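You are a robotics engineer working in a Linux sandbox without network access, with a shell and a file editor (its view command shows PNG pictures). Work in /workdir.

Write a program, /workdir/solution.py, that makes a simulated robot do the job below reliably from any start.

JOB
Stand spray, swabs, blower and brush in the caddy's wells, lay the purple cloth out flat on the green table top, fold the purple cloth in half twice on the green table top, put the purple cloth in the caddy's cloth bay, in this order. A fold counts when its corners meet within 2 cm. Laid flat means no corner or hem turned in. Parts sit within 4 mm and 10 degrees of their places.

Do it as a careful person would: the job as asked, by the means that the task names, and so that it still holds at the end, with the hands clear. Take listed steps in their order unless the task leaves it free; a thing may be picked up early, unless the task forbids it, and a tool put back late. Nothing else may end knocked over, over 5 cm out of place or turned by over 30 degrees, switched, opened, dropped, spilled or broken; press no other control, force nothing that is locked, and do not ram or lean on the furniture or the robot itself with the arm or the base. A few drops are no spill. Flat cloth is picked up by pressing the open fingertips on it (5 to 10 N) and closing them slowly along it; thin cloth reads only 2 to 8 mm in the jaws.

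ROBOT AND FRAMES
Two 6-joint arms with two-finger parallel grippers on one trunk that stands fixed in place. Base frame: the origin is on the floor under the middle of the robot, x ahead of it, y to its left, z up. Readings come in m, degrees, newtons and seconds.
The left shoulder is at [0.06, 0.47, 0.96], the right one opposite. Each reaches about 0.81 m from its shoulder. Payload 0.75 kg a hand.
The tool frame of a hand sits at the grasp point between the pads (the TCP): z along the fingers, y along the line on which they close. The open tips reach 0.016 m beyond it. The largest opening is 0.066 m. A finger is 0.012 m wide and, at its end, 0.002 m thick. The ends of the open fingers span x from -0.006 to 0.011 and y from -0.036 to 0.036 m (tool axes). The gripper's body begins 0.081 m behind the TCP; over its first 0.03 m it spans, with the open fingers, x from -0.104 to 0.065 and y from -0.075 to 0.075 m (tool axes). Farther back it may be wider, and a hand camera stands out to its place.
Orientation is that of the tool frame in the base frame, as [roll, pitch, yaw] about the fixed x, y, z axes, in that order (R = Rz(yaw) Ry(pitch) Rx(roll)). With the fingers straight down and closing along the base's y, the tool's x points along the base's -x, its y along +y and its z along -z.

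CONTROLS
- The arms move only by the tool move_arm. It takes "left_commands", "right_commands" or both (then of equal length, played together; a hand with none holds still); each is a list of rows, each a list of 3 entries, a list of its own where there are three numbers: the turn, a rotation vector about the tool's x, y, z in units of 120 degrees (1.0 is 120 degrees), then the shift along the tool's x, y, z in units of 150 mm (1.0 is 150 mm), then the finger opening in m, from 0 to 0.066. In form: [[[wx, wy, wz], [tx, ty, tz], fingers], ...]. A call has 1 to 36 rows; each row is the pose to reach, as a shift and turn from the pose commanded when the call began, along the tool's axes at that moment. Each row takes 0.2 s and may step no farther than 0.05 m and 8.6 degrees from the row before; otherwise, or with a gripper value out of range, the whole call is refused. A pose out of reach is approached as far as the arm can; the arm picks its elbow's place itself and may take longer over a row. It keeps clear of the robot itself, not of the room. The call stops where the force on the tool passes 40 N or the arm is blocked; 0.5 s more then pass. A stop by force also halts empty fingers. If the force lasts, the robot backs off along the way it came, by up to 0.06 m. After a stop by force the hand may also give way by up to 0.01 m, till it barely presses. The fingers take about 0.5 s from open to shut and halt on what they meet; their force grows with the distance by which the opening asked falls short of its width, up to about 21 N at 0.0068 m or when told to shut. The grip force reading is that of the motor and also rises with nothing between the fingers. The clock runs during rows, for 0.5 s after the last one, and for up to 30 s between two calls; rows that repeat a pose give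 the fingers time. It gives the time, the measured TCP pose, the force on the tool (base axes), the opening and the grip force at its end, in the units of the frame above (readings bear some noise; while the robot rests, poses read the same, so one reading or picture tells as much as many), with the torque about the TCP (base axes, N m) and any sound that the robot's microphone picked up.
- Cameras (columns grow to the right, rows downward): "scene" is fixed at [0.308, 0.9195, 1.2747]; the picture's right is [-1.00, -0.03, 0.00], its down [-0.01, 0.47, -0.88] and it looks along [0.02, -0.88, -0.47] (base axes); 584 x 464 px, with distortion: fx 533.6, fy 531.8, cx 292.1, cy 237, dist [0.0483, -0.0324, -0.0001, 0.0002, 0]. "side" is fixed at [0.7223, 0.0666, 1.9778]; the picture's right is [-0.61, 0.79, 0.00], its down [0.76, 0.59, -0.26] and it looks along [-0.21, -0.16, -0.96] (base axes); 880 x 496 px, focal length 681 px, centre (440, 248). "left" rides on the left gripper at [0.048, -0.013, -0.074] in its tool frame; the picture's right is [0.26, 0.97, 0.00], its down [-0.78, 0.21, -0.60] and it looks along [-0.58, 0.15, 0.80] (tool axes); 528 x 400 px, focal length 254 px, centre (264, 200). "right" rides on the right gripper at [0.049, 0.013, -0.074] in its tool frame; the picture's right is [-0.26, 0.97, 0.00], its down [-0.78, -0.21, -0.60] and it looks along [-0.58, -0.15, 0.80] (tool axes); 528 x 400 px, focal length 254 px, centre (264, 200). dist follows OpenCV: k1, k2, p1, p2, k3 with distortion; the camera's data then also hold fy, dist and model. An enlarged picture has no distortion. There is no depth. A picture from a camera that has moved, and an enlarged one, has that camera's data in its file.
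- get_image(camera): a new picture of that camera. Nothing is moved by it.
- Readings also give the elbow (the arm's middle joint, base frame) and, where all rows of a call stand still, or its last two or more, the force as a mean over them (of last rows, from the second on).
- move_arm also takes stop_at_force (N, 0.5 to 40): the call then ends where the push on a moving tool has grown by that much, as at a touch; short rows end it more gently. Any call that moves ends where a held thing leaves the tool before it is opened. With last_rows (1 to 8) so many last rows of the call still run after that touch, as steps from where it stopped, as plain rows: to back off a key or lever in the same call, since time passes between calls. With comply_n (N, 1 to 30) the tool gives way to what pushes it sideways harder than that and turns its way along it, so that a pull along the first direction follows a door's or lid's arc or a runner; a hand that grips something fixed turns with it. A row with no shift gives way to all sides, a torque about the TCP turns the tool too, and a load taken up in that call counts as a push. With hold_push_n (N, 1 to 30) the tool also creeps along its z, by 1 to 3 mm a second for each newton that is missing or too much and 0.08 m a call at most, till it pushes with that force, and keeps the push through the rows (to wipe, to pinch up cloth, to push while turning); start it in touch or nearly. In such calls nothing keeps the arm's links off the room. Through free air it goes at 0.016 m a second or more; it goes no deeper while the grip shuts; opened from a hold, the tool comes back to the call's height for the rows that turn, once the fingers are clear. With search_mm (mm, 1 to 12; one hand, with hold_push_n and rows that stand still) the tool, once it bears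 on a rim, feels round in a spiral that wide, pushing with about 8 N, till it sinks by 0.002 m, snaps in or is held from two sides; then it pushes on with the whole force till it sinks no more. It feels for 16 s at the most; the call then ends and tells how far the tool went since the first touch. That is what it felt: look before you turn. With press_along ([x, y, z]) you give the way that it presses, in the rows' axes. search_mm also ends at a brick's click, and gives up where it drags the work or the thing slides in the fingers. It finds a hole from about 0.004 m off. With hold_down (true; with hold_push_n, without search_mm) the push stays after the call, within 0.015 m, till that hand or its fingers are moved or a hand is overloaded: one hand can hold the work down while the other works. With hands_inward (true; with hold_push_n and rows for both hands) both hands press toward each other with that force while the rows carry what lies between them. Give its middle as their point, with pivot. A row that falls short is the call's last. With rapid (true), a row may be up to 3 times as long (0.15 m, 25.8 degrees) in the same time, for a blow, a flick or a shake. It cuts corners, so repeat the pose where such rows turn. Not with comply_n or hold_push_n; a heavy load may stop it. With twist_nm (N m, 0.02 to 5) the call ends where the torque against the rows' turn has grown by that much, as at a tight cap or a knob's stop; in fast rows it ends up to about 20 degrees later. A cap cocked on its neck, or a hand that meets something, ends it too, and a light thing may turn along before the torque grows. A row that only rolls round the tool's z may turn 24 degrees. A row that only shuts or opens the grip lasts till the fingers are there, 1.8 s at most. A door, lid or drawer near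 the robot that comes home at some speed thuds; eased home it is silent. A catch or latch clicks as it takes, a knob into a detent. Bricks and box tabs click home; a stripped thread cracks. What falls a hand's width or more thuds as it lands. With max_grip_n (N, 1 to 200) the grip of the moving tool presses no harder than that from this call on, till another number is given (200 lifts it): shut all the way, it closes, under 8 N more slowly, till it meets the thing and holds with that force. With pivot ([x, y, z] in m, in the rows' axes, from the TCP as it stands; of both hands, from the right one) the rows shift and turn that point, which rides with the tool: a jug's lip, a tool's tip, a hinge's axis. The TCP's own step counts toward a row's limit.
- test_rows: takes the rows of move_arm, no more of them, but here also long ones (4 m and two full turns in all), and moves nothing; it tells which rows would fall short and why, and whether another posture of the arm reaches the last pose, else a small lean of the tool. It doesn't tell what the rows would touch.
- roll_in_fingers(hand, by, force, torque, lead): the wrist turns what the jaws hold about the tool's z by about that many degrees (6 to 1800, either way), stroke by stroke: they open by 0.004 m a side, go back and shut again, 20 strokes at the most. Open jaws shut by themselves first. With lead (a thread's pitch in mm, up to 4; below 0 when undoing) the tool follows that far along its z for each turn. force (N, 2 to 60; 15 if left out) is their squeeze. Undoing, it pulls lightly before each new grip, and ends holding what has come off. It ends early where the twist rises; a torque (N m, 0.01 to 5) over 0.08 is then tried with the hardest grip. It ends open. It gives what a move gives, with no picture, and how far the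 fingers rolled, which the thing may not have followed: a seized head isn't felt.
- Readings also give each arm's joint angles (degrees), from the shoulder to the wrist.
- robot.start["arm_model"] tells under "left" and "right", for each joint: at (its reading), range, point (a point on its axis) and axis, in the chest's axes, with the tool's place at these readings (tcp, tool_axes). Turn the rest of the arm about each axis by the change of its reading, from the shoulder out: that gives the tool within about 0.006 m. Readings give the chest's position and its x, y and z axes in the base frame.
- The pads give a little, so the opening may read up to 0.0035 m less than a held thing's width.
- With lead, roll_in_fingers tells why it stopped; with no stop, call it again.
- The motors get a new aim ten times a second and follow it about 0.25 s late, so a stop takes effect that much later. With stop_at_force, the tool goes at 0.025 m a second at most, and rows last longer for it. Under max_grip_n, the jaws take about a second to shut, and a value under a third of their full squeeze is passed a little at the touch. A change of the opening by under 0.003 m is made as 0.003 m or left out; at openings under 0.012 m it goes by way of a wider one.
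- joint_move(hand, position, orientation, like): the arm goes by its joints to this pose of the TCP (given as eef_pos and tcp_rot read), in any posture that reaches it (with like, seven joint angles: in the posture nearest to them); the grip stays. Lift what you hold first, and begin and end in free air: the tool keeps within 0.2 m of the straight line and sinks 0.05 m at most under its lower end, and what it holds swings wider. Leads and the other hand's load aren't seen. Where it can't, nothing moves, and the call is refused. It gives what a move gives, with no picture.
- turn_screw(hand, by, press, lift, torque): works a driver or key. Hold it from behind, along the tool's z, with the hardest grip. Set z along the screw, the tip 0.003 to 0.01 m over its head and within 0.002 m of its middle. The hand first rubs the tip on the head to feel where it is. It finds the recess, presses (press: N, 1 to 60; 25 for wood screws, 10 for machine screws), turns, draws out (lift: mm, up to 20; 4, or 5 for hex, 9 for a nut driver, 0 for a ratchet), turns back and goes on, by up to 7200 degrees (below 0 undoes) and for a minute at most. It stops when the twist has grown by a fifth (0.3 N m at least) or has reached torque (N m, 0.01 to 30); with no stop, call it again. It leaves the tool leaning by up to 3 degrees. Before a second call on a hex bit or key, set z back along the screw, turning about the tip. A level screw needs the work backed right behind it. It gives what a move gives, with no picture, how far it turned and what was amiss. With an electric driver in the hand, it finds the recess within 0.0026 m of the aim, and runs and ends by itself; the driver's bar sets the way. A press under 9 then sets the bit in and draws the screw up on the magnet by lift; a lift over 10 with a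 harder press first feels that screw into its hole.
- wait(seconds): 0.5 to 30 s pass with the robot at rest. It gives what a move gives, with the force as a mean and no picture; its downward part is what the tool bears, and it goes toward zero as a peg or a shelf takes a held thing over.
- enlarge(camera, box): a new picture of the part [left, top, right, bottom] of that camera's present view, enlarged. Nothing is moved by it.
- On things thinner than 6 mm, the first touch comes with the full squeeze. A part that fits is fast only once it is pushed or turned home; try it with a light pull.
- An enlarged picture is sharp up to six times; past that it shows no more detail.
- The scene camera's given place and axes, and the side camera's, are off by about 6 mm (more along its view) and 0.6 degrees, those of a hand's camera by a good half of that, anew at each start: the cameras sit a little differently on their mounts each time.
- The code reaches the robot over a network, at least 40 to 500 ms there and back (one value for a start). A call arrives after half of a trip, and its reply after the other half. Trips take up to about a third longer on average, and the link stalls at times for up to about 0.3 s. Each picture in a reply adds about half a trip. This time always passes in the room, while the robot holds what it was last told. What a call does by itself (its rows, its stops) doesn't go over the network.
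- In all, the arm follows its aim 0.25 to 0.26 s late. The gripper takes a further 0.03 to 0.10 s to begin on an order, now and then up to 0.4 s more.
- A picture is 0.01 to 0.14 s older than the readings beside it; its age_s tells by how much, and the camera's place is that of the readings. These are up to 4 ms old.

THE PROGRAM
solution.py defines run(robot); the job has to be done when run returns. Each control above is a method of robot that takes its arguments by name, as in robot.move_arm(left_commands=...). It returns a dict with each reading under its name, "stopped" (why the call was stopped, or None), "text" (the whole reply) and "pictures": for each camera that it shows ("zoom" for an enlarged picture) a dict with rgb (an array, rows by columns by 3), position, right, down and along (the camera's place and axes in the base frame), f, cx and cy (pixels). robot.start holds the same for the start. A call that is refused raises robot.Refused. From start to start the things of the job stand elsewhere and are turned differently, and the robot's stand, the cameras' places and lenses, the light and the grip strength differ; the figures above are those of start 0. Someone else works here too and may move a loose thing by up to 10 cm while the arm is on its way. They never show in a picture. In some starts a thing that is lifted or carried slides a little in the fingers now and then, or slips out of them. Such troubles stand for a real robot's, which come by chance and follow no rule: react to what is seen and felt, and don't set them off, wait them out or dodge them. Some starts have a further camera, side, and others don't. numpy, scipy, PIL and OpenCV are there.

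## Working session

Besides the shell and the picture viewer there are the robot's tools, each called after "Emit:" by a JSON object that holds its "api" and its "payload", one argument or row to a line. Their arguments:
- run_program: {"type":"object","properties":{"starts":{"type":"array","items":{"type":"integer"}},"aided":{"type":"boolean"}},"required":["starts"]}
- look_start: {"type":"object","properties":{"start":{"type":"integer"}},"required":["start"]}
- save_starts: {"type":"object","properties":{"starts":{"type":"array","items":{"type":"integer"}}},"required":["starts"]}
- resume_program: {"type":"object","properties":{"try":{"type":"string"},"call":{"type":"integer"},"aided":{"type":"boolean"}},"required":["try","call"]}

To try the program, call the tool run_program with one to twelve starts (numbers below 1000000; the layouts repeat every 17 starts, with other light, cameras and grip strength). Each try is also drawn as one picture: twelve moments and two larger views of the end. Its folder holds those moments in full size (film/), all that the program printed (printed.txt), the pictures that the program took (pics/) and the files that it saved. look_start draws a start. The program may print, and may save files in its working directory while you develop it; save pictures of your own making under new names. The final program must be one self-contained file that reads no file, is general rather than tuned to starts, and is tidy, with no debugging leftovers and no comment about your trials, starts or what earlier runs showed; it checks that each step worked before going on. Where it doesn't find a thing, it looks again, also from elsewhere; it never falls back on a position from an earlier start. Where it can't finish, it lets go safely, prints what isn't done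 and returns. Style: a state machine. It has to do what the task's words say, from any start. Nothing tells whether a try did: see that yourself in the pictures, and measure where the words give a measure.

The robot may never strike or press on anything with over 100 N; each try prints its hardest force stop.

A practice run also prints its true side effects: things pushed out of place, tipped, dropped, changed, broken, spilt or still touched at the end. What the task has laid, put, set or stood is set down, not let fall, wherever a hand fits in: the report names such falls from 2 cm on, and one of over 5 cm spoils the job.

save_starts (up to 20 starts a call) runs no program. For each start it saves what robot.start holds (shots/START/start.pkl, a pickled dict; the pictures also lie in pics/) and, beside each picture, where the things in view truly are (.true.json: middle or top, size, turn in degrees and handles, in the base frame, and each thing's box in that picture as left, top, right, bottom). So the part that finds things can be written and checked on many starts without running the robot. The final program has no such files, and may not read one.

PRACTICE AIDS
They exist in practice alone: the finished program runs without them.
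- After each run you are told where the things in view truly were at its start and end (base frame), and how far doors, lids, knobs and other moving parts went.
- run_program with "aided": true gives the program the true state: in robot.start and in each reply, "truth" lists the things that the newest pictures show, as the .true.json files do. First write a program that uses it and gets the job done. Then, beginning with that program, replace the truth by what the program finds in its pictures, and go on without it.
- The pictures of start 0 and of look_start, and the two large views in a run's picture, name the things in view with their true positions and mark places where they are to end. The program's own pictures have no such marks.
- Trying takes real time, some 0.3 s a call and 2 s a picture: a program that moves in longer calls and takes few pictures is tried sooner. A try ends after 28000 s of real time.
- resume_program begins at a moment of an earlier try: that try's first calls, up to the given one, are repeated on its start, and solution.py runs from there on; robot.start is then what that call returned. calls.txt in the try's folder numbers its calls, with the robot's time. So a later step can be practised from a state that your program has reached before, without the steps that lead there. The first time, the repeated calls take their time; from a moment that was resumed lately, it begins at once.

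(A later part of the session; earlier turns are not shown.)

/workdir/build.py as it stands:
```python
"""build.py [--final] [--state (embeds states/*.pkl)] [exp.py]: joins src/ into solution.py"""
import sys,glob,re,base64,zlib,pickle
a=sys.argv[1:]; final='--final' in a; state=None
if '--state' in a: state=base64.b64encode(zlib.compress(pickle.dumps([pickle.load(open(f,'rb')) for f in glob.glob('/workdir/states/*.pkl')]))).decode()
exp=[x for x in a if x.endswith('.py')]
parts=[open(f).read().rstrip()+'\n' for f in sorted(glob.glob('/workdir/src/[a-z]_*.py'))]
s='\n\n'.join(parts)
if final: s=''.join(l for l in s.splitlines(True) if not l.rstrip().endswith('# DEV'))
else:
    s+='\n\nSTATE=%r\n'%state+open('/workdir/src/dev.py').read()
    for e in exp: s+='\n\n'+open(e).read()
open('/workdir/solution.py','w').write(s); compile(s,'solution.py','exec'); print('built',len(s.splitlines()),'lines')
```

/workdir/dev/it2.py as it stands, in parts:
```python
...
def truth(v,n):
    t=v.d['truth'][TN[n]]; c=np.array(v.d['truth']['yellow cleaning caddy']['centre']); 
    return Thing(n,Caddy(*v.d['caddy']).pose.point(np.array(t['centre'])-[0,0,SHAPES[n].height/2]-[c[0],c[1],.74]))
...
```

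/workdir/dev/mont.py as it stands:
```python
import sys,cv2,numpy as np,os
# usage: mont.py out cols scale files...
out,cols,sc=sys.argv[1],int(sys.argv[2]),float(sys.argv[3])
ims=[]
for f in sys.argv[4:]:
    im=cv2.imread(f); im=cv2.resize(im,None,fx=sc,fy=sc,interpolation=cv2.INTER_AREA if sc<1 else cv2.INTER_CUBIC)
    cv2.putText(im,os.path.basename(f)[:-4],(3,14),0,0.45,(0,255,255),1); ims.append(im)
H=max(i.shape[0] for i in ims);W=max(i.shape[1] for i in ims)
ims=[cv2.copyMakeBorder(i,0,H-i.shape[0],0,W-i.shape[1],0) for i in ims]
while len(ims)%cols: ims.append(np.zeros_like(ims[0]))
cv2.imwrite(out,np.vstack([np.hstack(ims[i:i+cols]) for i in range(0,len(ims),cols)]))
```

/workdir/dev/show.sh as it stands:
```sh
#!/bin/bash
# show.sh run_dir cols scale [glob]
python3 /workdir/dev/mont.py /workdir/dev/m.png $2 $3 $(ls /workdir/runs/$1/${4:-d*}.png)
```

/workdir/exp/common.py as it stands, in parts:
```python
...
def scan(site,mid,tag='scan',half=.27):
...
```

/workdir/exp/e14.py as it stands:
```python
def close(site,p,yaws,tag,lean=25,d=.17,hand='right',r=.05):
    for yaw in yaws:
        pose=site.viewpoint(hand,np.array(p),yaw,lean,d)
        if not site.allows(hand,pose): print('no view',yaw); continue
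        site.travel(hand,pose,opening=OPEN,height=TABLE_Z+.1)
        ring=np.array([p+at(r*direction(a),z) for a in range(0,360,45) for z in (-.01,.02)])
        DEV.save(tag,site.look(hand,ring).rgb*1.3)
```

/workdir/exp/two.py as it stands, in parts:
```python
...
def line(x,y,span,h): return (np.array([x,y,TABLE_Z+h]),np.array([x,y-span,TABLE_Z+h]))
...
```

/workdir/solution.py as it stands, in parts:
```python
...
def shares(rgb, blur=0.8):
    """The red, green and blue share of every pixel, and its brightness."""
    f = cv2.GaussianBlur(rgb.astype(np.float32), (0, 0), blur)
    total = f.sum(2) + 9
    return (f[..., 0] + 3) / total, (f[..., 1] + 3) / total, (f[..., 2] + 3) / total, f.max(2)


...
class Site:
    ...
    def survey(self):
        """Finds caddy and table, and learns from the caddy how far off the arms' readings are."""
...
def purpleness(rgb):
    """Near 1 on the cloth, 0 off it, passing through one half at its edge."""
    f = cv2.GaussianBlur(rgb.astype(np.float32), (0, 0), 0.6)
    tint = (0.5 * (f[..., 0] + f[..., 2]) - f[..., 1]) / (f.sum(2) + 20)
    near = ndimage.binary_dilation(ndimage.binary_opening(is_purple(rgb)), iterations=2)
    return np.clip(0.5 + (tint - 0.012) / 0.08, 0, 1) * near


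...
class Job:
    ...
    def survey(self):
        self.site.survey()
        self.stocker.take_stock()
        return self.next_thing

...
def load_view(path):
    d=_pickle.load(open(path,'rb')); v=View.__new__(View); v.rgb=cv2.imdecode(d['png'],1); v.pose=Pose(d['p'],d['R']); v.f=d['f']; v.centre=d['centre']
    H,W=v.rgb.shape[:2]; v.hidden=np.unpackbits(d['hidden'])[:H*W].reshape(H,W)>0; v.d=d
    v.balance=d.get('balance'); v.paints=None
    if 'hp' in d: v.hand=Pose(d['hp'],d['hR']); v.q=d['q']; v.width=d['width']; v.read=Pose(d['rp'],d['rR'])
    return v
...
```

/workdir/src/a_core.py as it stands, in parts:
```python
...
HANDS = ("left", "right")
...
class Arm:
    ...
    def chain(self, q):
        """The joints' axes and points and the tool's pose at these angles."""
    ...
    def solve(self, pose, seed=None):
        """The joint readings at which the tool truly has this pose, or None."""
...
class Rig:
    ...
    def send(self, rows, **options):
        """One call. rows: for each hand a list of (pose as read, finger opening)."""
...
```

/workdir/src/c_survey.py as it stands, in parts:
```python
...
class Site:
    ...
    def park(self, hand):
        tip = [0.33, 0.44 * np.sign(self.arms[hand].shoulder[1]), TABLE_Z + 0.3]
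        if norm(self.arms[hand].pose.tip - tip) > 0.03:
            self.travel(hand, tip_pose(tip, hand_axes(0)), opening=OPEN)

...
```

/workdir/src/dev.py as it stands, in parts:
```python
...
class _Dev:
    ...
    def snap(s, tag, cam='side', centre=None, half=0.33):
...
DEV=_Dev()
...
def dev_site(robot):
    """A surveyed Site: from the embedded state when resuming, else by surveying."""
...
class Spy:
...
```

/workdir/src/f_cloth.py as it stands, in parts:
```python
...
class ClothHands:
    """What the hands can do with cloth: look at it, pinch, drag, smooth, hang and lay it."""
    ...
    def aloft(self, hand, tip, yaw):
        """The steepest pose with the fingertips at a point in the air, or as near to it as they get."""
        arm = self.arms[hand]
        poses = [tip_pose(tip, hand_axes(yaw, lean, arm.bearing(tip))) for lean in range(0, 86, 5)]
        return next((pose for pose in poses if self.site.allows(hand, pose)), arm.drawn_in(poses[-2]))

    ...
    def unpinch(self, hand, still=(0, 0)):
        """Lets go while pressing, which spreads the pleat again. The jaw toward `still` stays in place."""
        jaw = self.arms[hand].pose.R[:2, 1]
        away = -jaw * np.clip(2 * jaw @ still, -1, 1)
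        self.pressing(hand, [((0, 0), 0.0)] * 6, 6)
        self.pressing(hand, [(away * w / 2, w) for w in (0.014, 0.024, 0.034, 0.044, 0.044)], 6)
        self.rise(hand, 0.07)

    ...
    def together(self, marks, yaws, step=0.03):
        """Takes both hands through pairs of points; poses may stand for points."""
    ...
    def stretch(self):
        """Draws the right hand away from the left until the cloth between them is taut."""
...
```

```bash
cd /workdir && cat >> exp/s1.py <<'E'
def quick(H,marks,yaws,**o):
    rows={}
    for i,h in enumerate(HANDS):
        arm=H.arms[h]; q=arm.q; rows[h]=[]
        for m in marks:
            q=arm.solve(H.aloft(h,m[i],yaws[i]),q); rows[h].append((arm.chain(q)[2],0.0))
    return H.rig.send(rows,rapid=True,**o)
def tc(tag,robot):
    t=[t for t in robot.wait(seconds=.5)['truth'] if t['name']=='purple cloth']; t=t[0] if t else DEV.truth['purple cloth']
    print(tag,np.array(t['own_corners']).tolist(),t['lies_open'])
E
cat > exp/r.py <<'E'
def run(robot):
    robot=Spy(robot); site=dev_site(robot); H=ClothHands(site); near=site.table.low[0]; y=-.065; yaws=[-90,90]; e=near+.045
    H.together([line(near+.25,y,.25,.33)],yaws); s=H.stretch()-.004
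    for a in site.arms.values(): a.aim=a.read
    L=lambda pts:[line(e+dx,y,s,h) for dx,h in pts]
    H.together(L([(.2,.34)]),yaws); DEV.snap('hang','scene')
    # shake
    quick(H,L([(.26,.34),(.14,.34),(.26,.34),(.14,.34),(.26,.34),(.14,.34),(.2,.34)]),yaws); robot.wait(seconds=2); DEV.snap('shaken','scene')
    # quick retreat
    H.together(L([(.32,.33)]),yaws); robot.wait(seconds=1.5)
    quick(H,L([(.25,.28),(.15,.19),(.07,.1),(.02,.04)]),yaws); H.together(L([(0,.012)]),yaws); DEV.snap('retreat')
    H.together(L([(.1,.2),(.12,.34)]),yaws); robot.wait(seconds=1.5); DEV.snap('hang','scene')
    # fling
    quick(H,L([(.2,.35),(.3,.35),(.31,.32),(.23,.22),(.13,.12),(.05,.05)]),yaws); H.together(L([(0,.012)]),yaws); DEV.snap('fling')
    H.together(L([(.1,.2),(.32,.33)]),yaws); robot.wait(seconds=1.5); DEV.snap('hang','scene')
    H.together(L([(.3,.28),(.2,.2),(.1,.1),(0,.012)]),yaws); DEV.snap('slow')
    for h in HANDS: H.unpinch(h,[1,0])
    site.park('left'); scan(site,np.array([near+.17,y-.14])); print('END',DEV.calls)
E
python3 build.py --state exp/common.py exp/two.py exp/e14.py exp/s1.py exp/r.py
```

```text
built 2116 lines
```

Emit:
{"api": "resume_program", "payload": {
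  "try": "021_start3",
  "call": 161,
  "aided": true
}}

```text
start 3: the program crashed; ended at 306 s after 18 calls; force stops 0; side effects: cc cloth is still touched; picture: runs/032_start3/film.png
truly, at the start (base frame, m): blue spray bottle middle [0.345, 0.308, 0.79], turned 56.0 degrees; white swab pot middle [0.314, 0.147, 0.777], turned -174.0 degrees; red dust blower middle [0.334, 0.236, 0.794], turned -68.0 degrees; dusting brush middle [0.306, 0.041, 0.793], turned -149.0 degrees; purple cloth middle [0.588, -0.215, 0.753], its own corners [[0.579, -0.1, 0.75], [0.541, -0.179, 0.741], [0.562, -0.341, 0.741], [0.681, -0.206, 0.741]], 24% lying open; green table top top [0.536, -0.108, 0.74], turned 90.0 degrees; caddy's cloth bay top [0.5, 0.126, 0.744], turned -90.0 degrees; yellow cleaning caddy middle [0.5, 0.19, 0.753], turned -90.0 degrees
truly, at the end (base frame, m): blue spray bottle middle [0.345, 0.308, 0.79], turned 56.0 degrees; white swab pot middle [0.314, 0.147, 0.777], turned -174.0 degrees; red dust blower middle [0.334, 0.236, 0.794], turned -68.0 degrees; dusting brush middle [0.306, 0.041, 0.793], turned -149.0 degrees; purple cloth middle [0.448, -0.216, 0.957], its own corners [[0.43, -0.069, 0.795], [0.438, -0.071, 1.04], [0.442, -0.373, 1.086], [0.478, -0.361, 0.84]], 9% lying open; green table top top [0.536, -0.108, 0.74], turned 90.0 degrees; caddy's cloth bay top [0.5, 0.126, 0.744], turned -90.0 degrees
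   leans [[50], [0]]
   stretch 0.250 0.278 [9.6 4.8 2.2] [-0.2  0.2 -0.9] 0.0023
   stretch 0.278 0.281 [13.5  5.6  5.7] [-0.7 -0.9  0. ] 0.0021
   leans [[55], [0]]
  snap 0 hang [[0.501, -0.071, 0.794], [0.523, -0.077, 1.038], [0.525, -0.375, 1.078], [0.545, -0.357, 0.827]] 0.09 1.093 {}
  snap 1 shaken [[0.493, -0.061, 0.81], [0.517, -0.071, 1.054], [0.521, -0.371, 1.091], [0.546, -0.35, 0.837]] 0.09 1.105 {}
   leans [[80], [25]]
   leans [[5], [0]]
  snap 2 retreat [[0.584, -0.026, 0.741], [0.309, -0.062, 0.741], [0.333, -0.368, 0.761], [0.565, -0.306, 0.762]] 0.82 0.778 {}
   leans [[25, 40], [0, 0]]
  snap 3 hang [[0.429, -0.069, 0.795], [0.438, -0.071, 1.04], [0.442, -0.373, 1.086], [0.474, -0.361, 0.839]] 0.09 1.101 {}
Traceback (most recent call last):
  File "solution.py", line 342, in send
    reply = self.note(self.robot.move_arm(**commands, **options))
                      ~~~~~~~~~~~~~~~~~~~^^^^^^^^^^^^^^^^^^^^^^^
  File "solution.py", line 1903, in g
    o=f(**k); s.n+=1; DEV.calls=s.n
Refused: row 4 steps farther than a row can; nothing moved

During handling of the above exception, another exception occurred:

Traceback (most recent call last):
  File "solution.py", line 2112, in run
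    quick(H,L([(.2,.35),(.3,.35),(.31,.32),(.23,.22),(.13,.12),(.05,.05)]),yaws); H.together(L([(0,.012)]),yaws); DEV.snap('fling')
    ~~~~~^^^^^^^^^^^^^^^^^^^^^^^^^^^^^^^^^^^^^^^^^^^^^^^^^^^^^^^^^^^^^^^^^^^^^^^
  File "solution.py", line 2093, in quick
    return H.rig.send(rows,rapid=True,**o)
           ~~~~~~~~~~^^^^^^^^^^^^^^^^^^^^^
  File "solution.py", line 344, in send
    raise Trouble(f"a move was refused ({refusal})")
<run_path>.Trouble: a move was refused (row 4 steps farther than a row can; nothing moved)
```

```bash
cd /workdir; dev/show.sh 032_start3 4 0.9
```

```text
(no output)
```

View /workdir/dev/m.png

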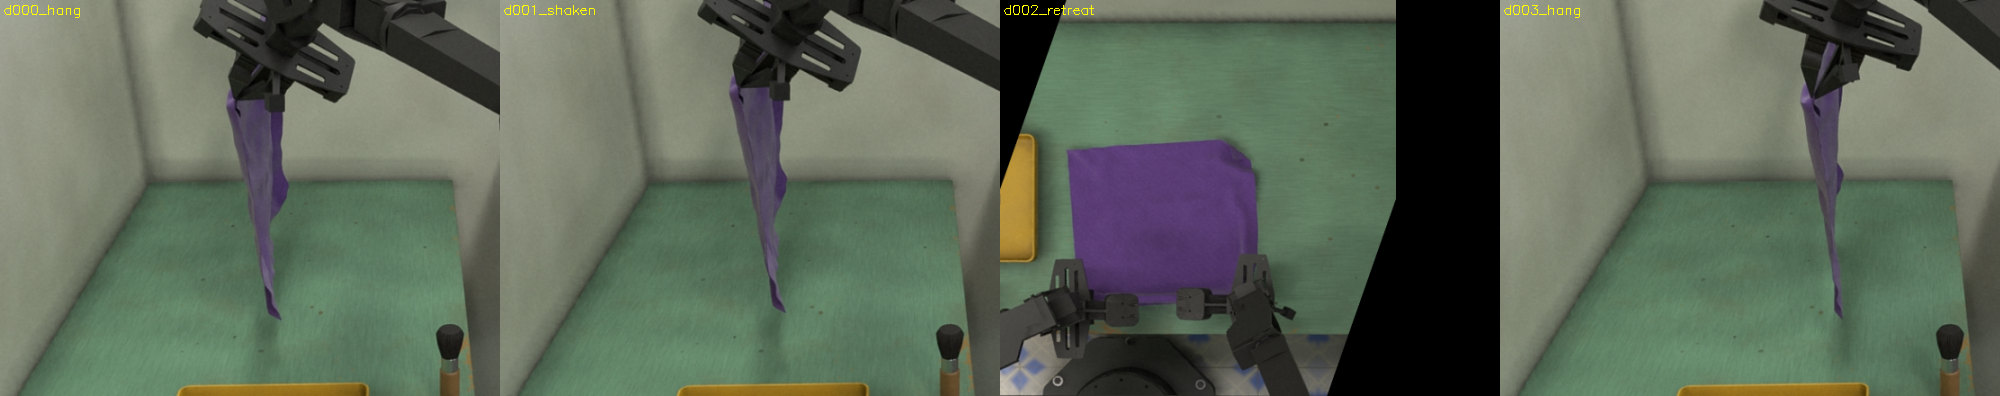

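```bash
cd /workdir
cat dev/lib.py | head -30; grep -n "TABLE_TINT" src/*.py; cat > /tmp/c.py <<'E'
import sys; sys.path.insert(0,'/workdir'); 
from solution import *
import glob
ims=[]
for f in sorted(glob.glob('/workdir/runs/031_start4/v00[123]*.pkl')):
    v=load_view(f); print(v.balance, v.rgb.shape)
    b=np.clip(v.rgb*v.balance,0,255)
    r,g,bl,_=shares(b,.6); t=(r+bl)/2-g; m=ndimage.binary_erosion(t>.02,iterations=3)
    r0,g0,b0,_=shares(v.rgb,.6)
    print('raw r-g',np.percentile((r0-g0)[m],[1,50,99]),'b-g',np.percentile((b0-g0)[m],[1,50,99]),'bal',np.percentile((r-g)[m],[1,50,99]),np.percentile((bl-g)[m],[1,50,99]))
    ims.append(np.vstack([v.rgb,np.dstack([purpleness(v.rgb)*255]*3).astype('u1')]))
cv2.imwrite('/workdir/dev/m.png',np.hstack(ims)[...,::-1])
E
python3 /tmp/c.py
```

```text
import sys,glob
exec(open('/workdir/solution.py').read())
src/b_things.py:3:TABLE_TINT = np.array([0.29, 0.40, 0.31])
src/c_survey.py:128:            self.balance[hand] = np.float32(TABLE_TINT / green)
[0.0034 0.0031 0.0027] (400, 528, 3)Traceback (most recent call last):
  File "/tmp/c.py", line 10, in <module>
    print('raw r-g',np.percentile((r0-g0)[m],[1,50,99]),'b-g',np.percentile((b0-g0)[m],[1,50,99]),'bal',np.percentile((r-g)[m],[1,50,99]),np.percentile((bl-g)[m],[1,50,99]))
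                    ~~~~~~~~~~~~~^^^^^^^^^^^^^^^^^^^^^^
    return _quantile_unchecked(
        a, q, axis, out, overwrite_input, method, keepdims, weights)
    return _ureduce(a,
                    func=_quantile_ureduce_func,
    ...<5 lines>...
                    overwrite_input=overwrite_input,
                    method=method)
    r = func(a, **kwargs)
    result = _quantile(arr,
                       quantiles=q,
    ...<2 lines>...
                       out=out,
                       weights=wgt)
    slices_having_nans = np.isnan(arr[-1, ...])
                                  ~~~^^^^^^^^^
IndexError: index -1 is out of bounds for axis 0 with size 0
```

View /workdir/dev/m.png

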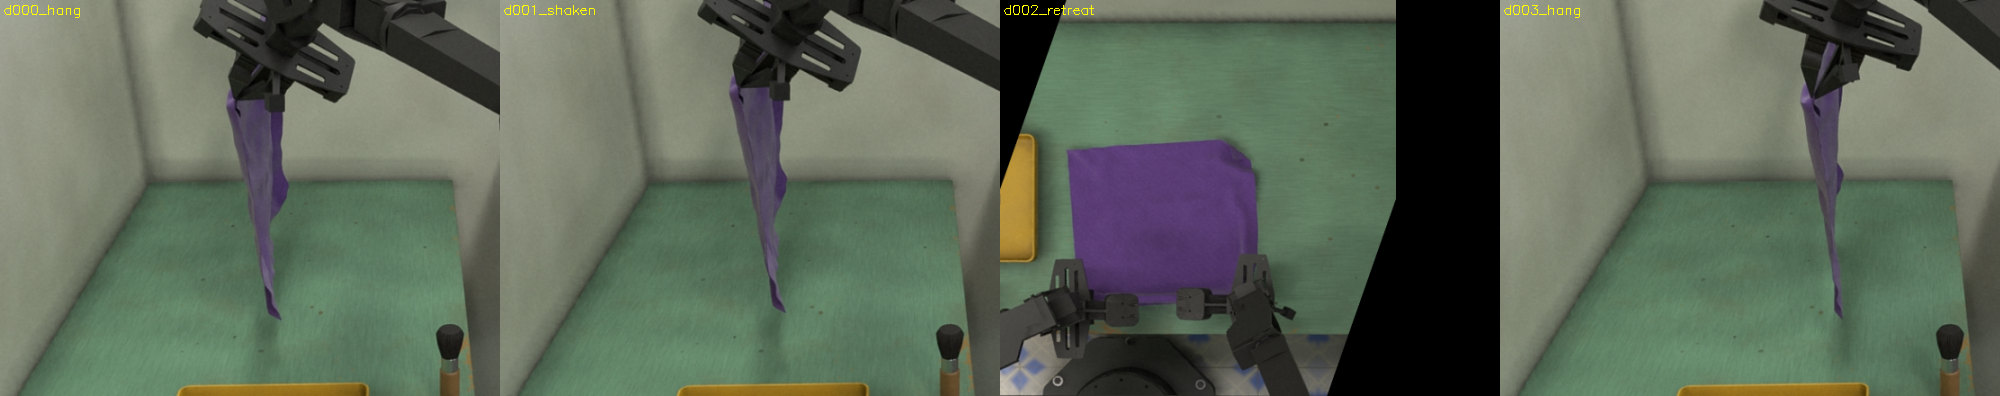

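```bash
cd /workdir && cat > /tmp/c.py <<'E'
import sys; sys.path.insert(0,'/workdir'); 
from solution import *
import glob
ims=[]
for f in sorted(glob.glob('/workdir/runs/031_start4/v00[123]*.pkl'))+sorted(glob.glob('/workdir/runs/02[45]_start*/v0*survey.pkl'))[17::18]:
    v=load_view(f)
    b=np.clip(v.rgb*v.balance/v.balance.mean(),0,255)
    r,g,bl,_=shares(b,.6); t=(r+bl)/2-g; m=ndimage.binary_erosion((t>.02)&(bl>r)&(r>g-.03)&(bl-g>.04),iterations=3)
    r0,g0,b0,_=shares(v.rgb,.6)
    if m.sum()<50: continue
    print(f[14:40],'raw r-g',np.percentile((r0-g0)[m],[1,50,99]),'b-g',np.percentile((b0-g0)[m],[1,50,99]),'bal',np.percentile((r-g)[m],[1,50,99]),np.percentile((bl-g)[m],[1,50,99]))
    ims.append(np.vstack([v.rgb,b.astype('u1'),np.dstack([purpleness(v.rgb)*255]*3).astype('u1')]))
cv2.imwrite('/workdir/dev/m.png',cv2.resize(np.hstack(ims[:5])[...,::-1],None,fx=.7,fy=.7))
E
python3 /tmp/c.py
```

```text
031_start4/v001_scan.pkl raw r-g [0.0065 0.0497 0.0674] b-g [0.1353 0.236  0.282 ] bal [0.031  0.0757 0.0945] [0.0821 0.1803 0.2266]
031_start4/v002_scan.pkl raw r-g [0.0035 0.0566 0.0674] b-g [0.1321 0.2467 0.2779] bal [0.0278 0.083  0.0944] [0.0783 0.1907 0.2234]
031_start4/v003_scan.pkl raw r-g [0.0045 0.053  0.0678] b-g [0.1375 0.2417 0.2787] bal [0.0286 0.0792 0.0947] [0.0843 0.1859 0.2234]
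024_start12/v018_survey.pk raw r-g [0.0314 0.0792 0.1093] b-g [0.1088 0.2127 0.2926] bal [0.027  0.0769 0.1089] [0.0841 0.1887 0.2713]
024_start2/v018_survey.pkl raw r-g [0.0411 0.0898 0.108 ] b-g [0.0793 0.1756 0.222 ] bal [0.0245 0.0738 0.0929] [0.0789 0.1769 0.2242]
024_start8/v018_survey.pkl raw r-g [0.0326 0.0786 0.1096] b-g [0.0898 0.1973 0.2749] bal [0.024  0.0721 0.1048] [0.0691 0.1775 0.2569]
025_start0/v018_survey.pkl raw r-g [0.0455 0.0877 0.1068] b-g [0.0957 0.183  0.2224] bal [0.026  0.0705 0.0909] [0.0768 0.166  0.2068]
025_start2/v018_survey.pkl raw r-g [0.0407 0.0896 0.1081] b-g [0.0798 0.1754 0.2218] bal [0.0241 0.0737 0.0931] [0.0794 0.1768 0.224 ]
025_start4/v018_survey.pkl raw r-g [-0.0008  0.046   0.0688] b-g [0.1178 0.2325 0.3182] bal [0.0234 0.0717 0.0949] [0.0647 0.177  0.2656]
025_start8/v018_survey.pkl raw r-g [0.0327 0.0783 0.1078] b-g [0.089  0.1973 0.273 ] bal [0.0243 0.0716 0.1033] [0.0682 0.1775 0.2558]
```

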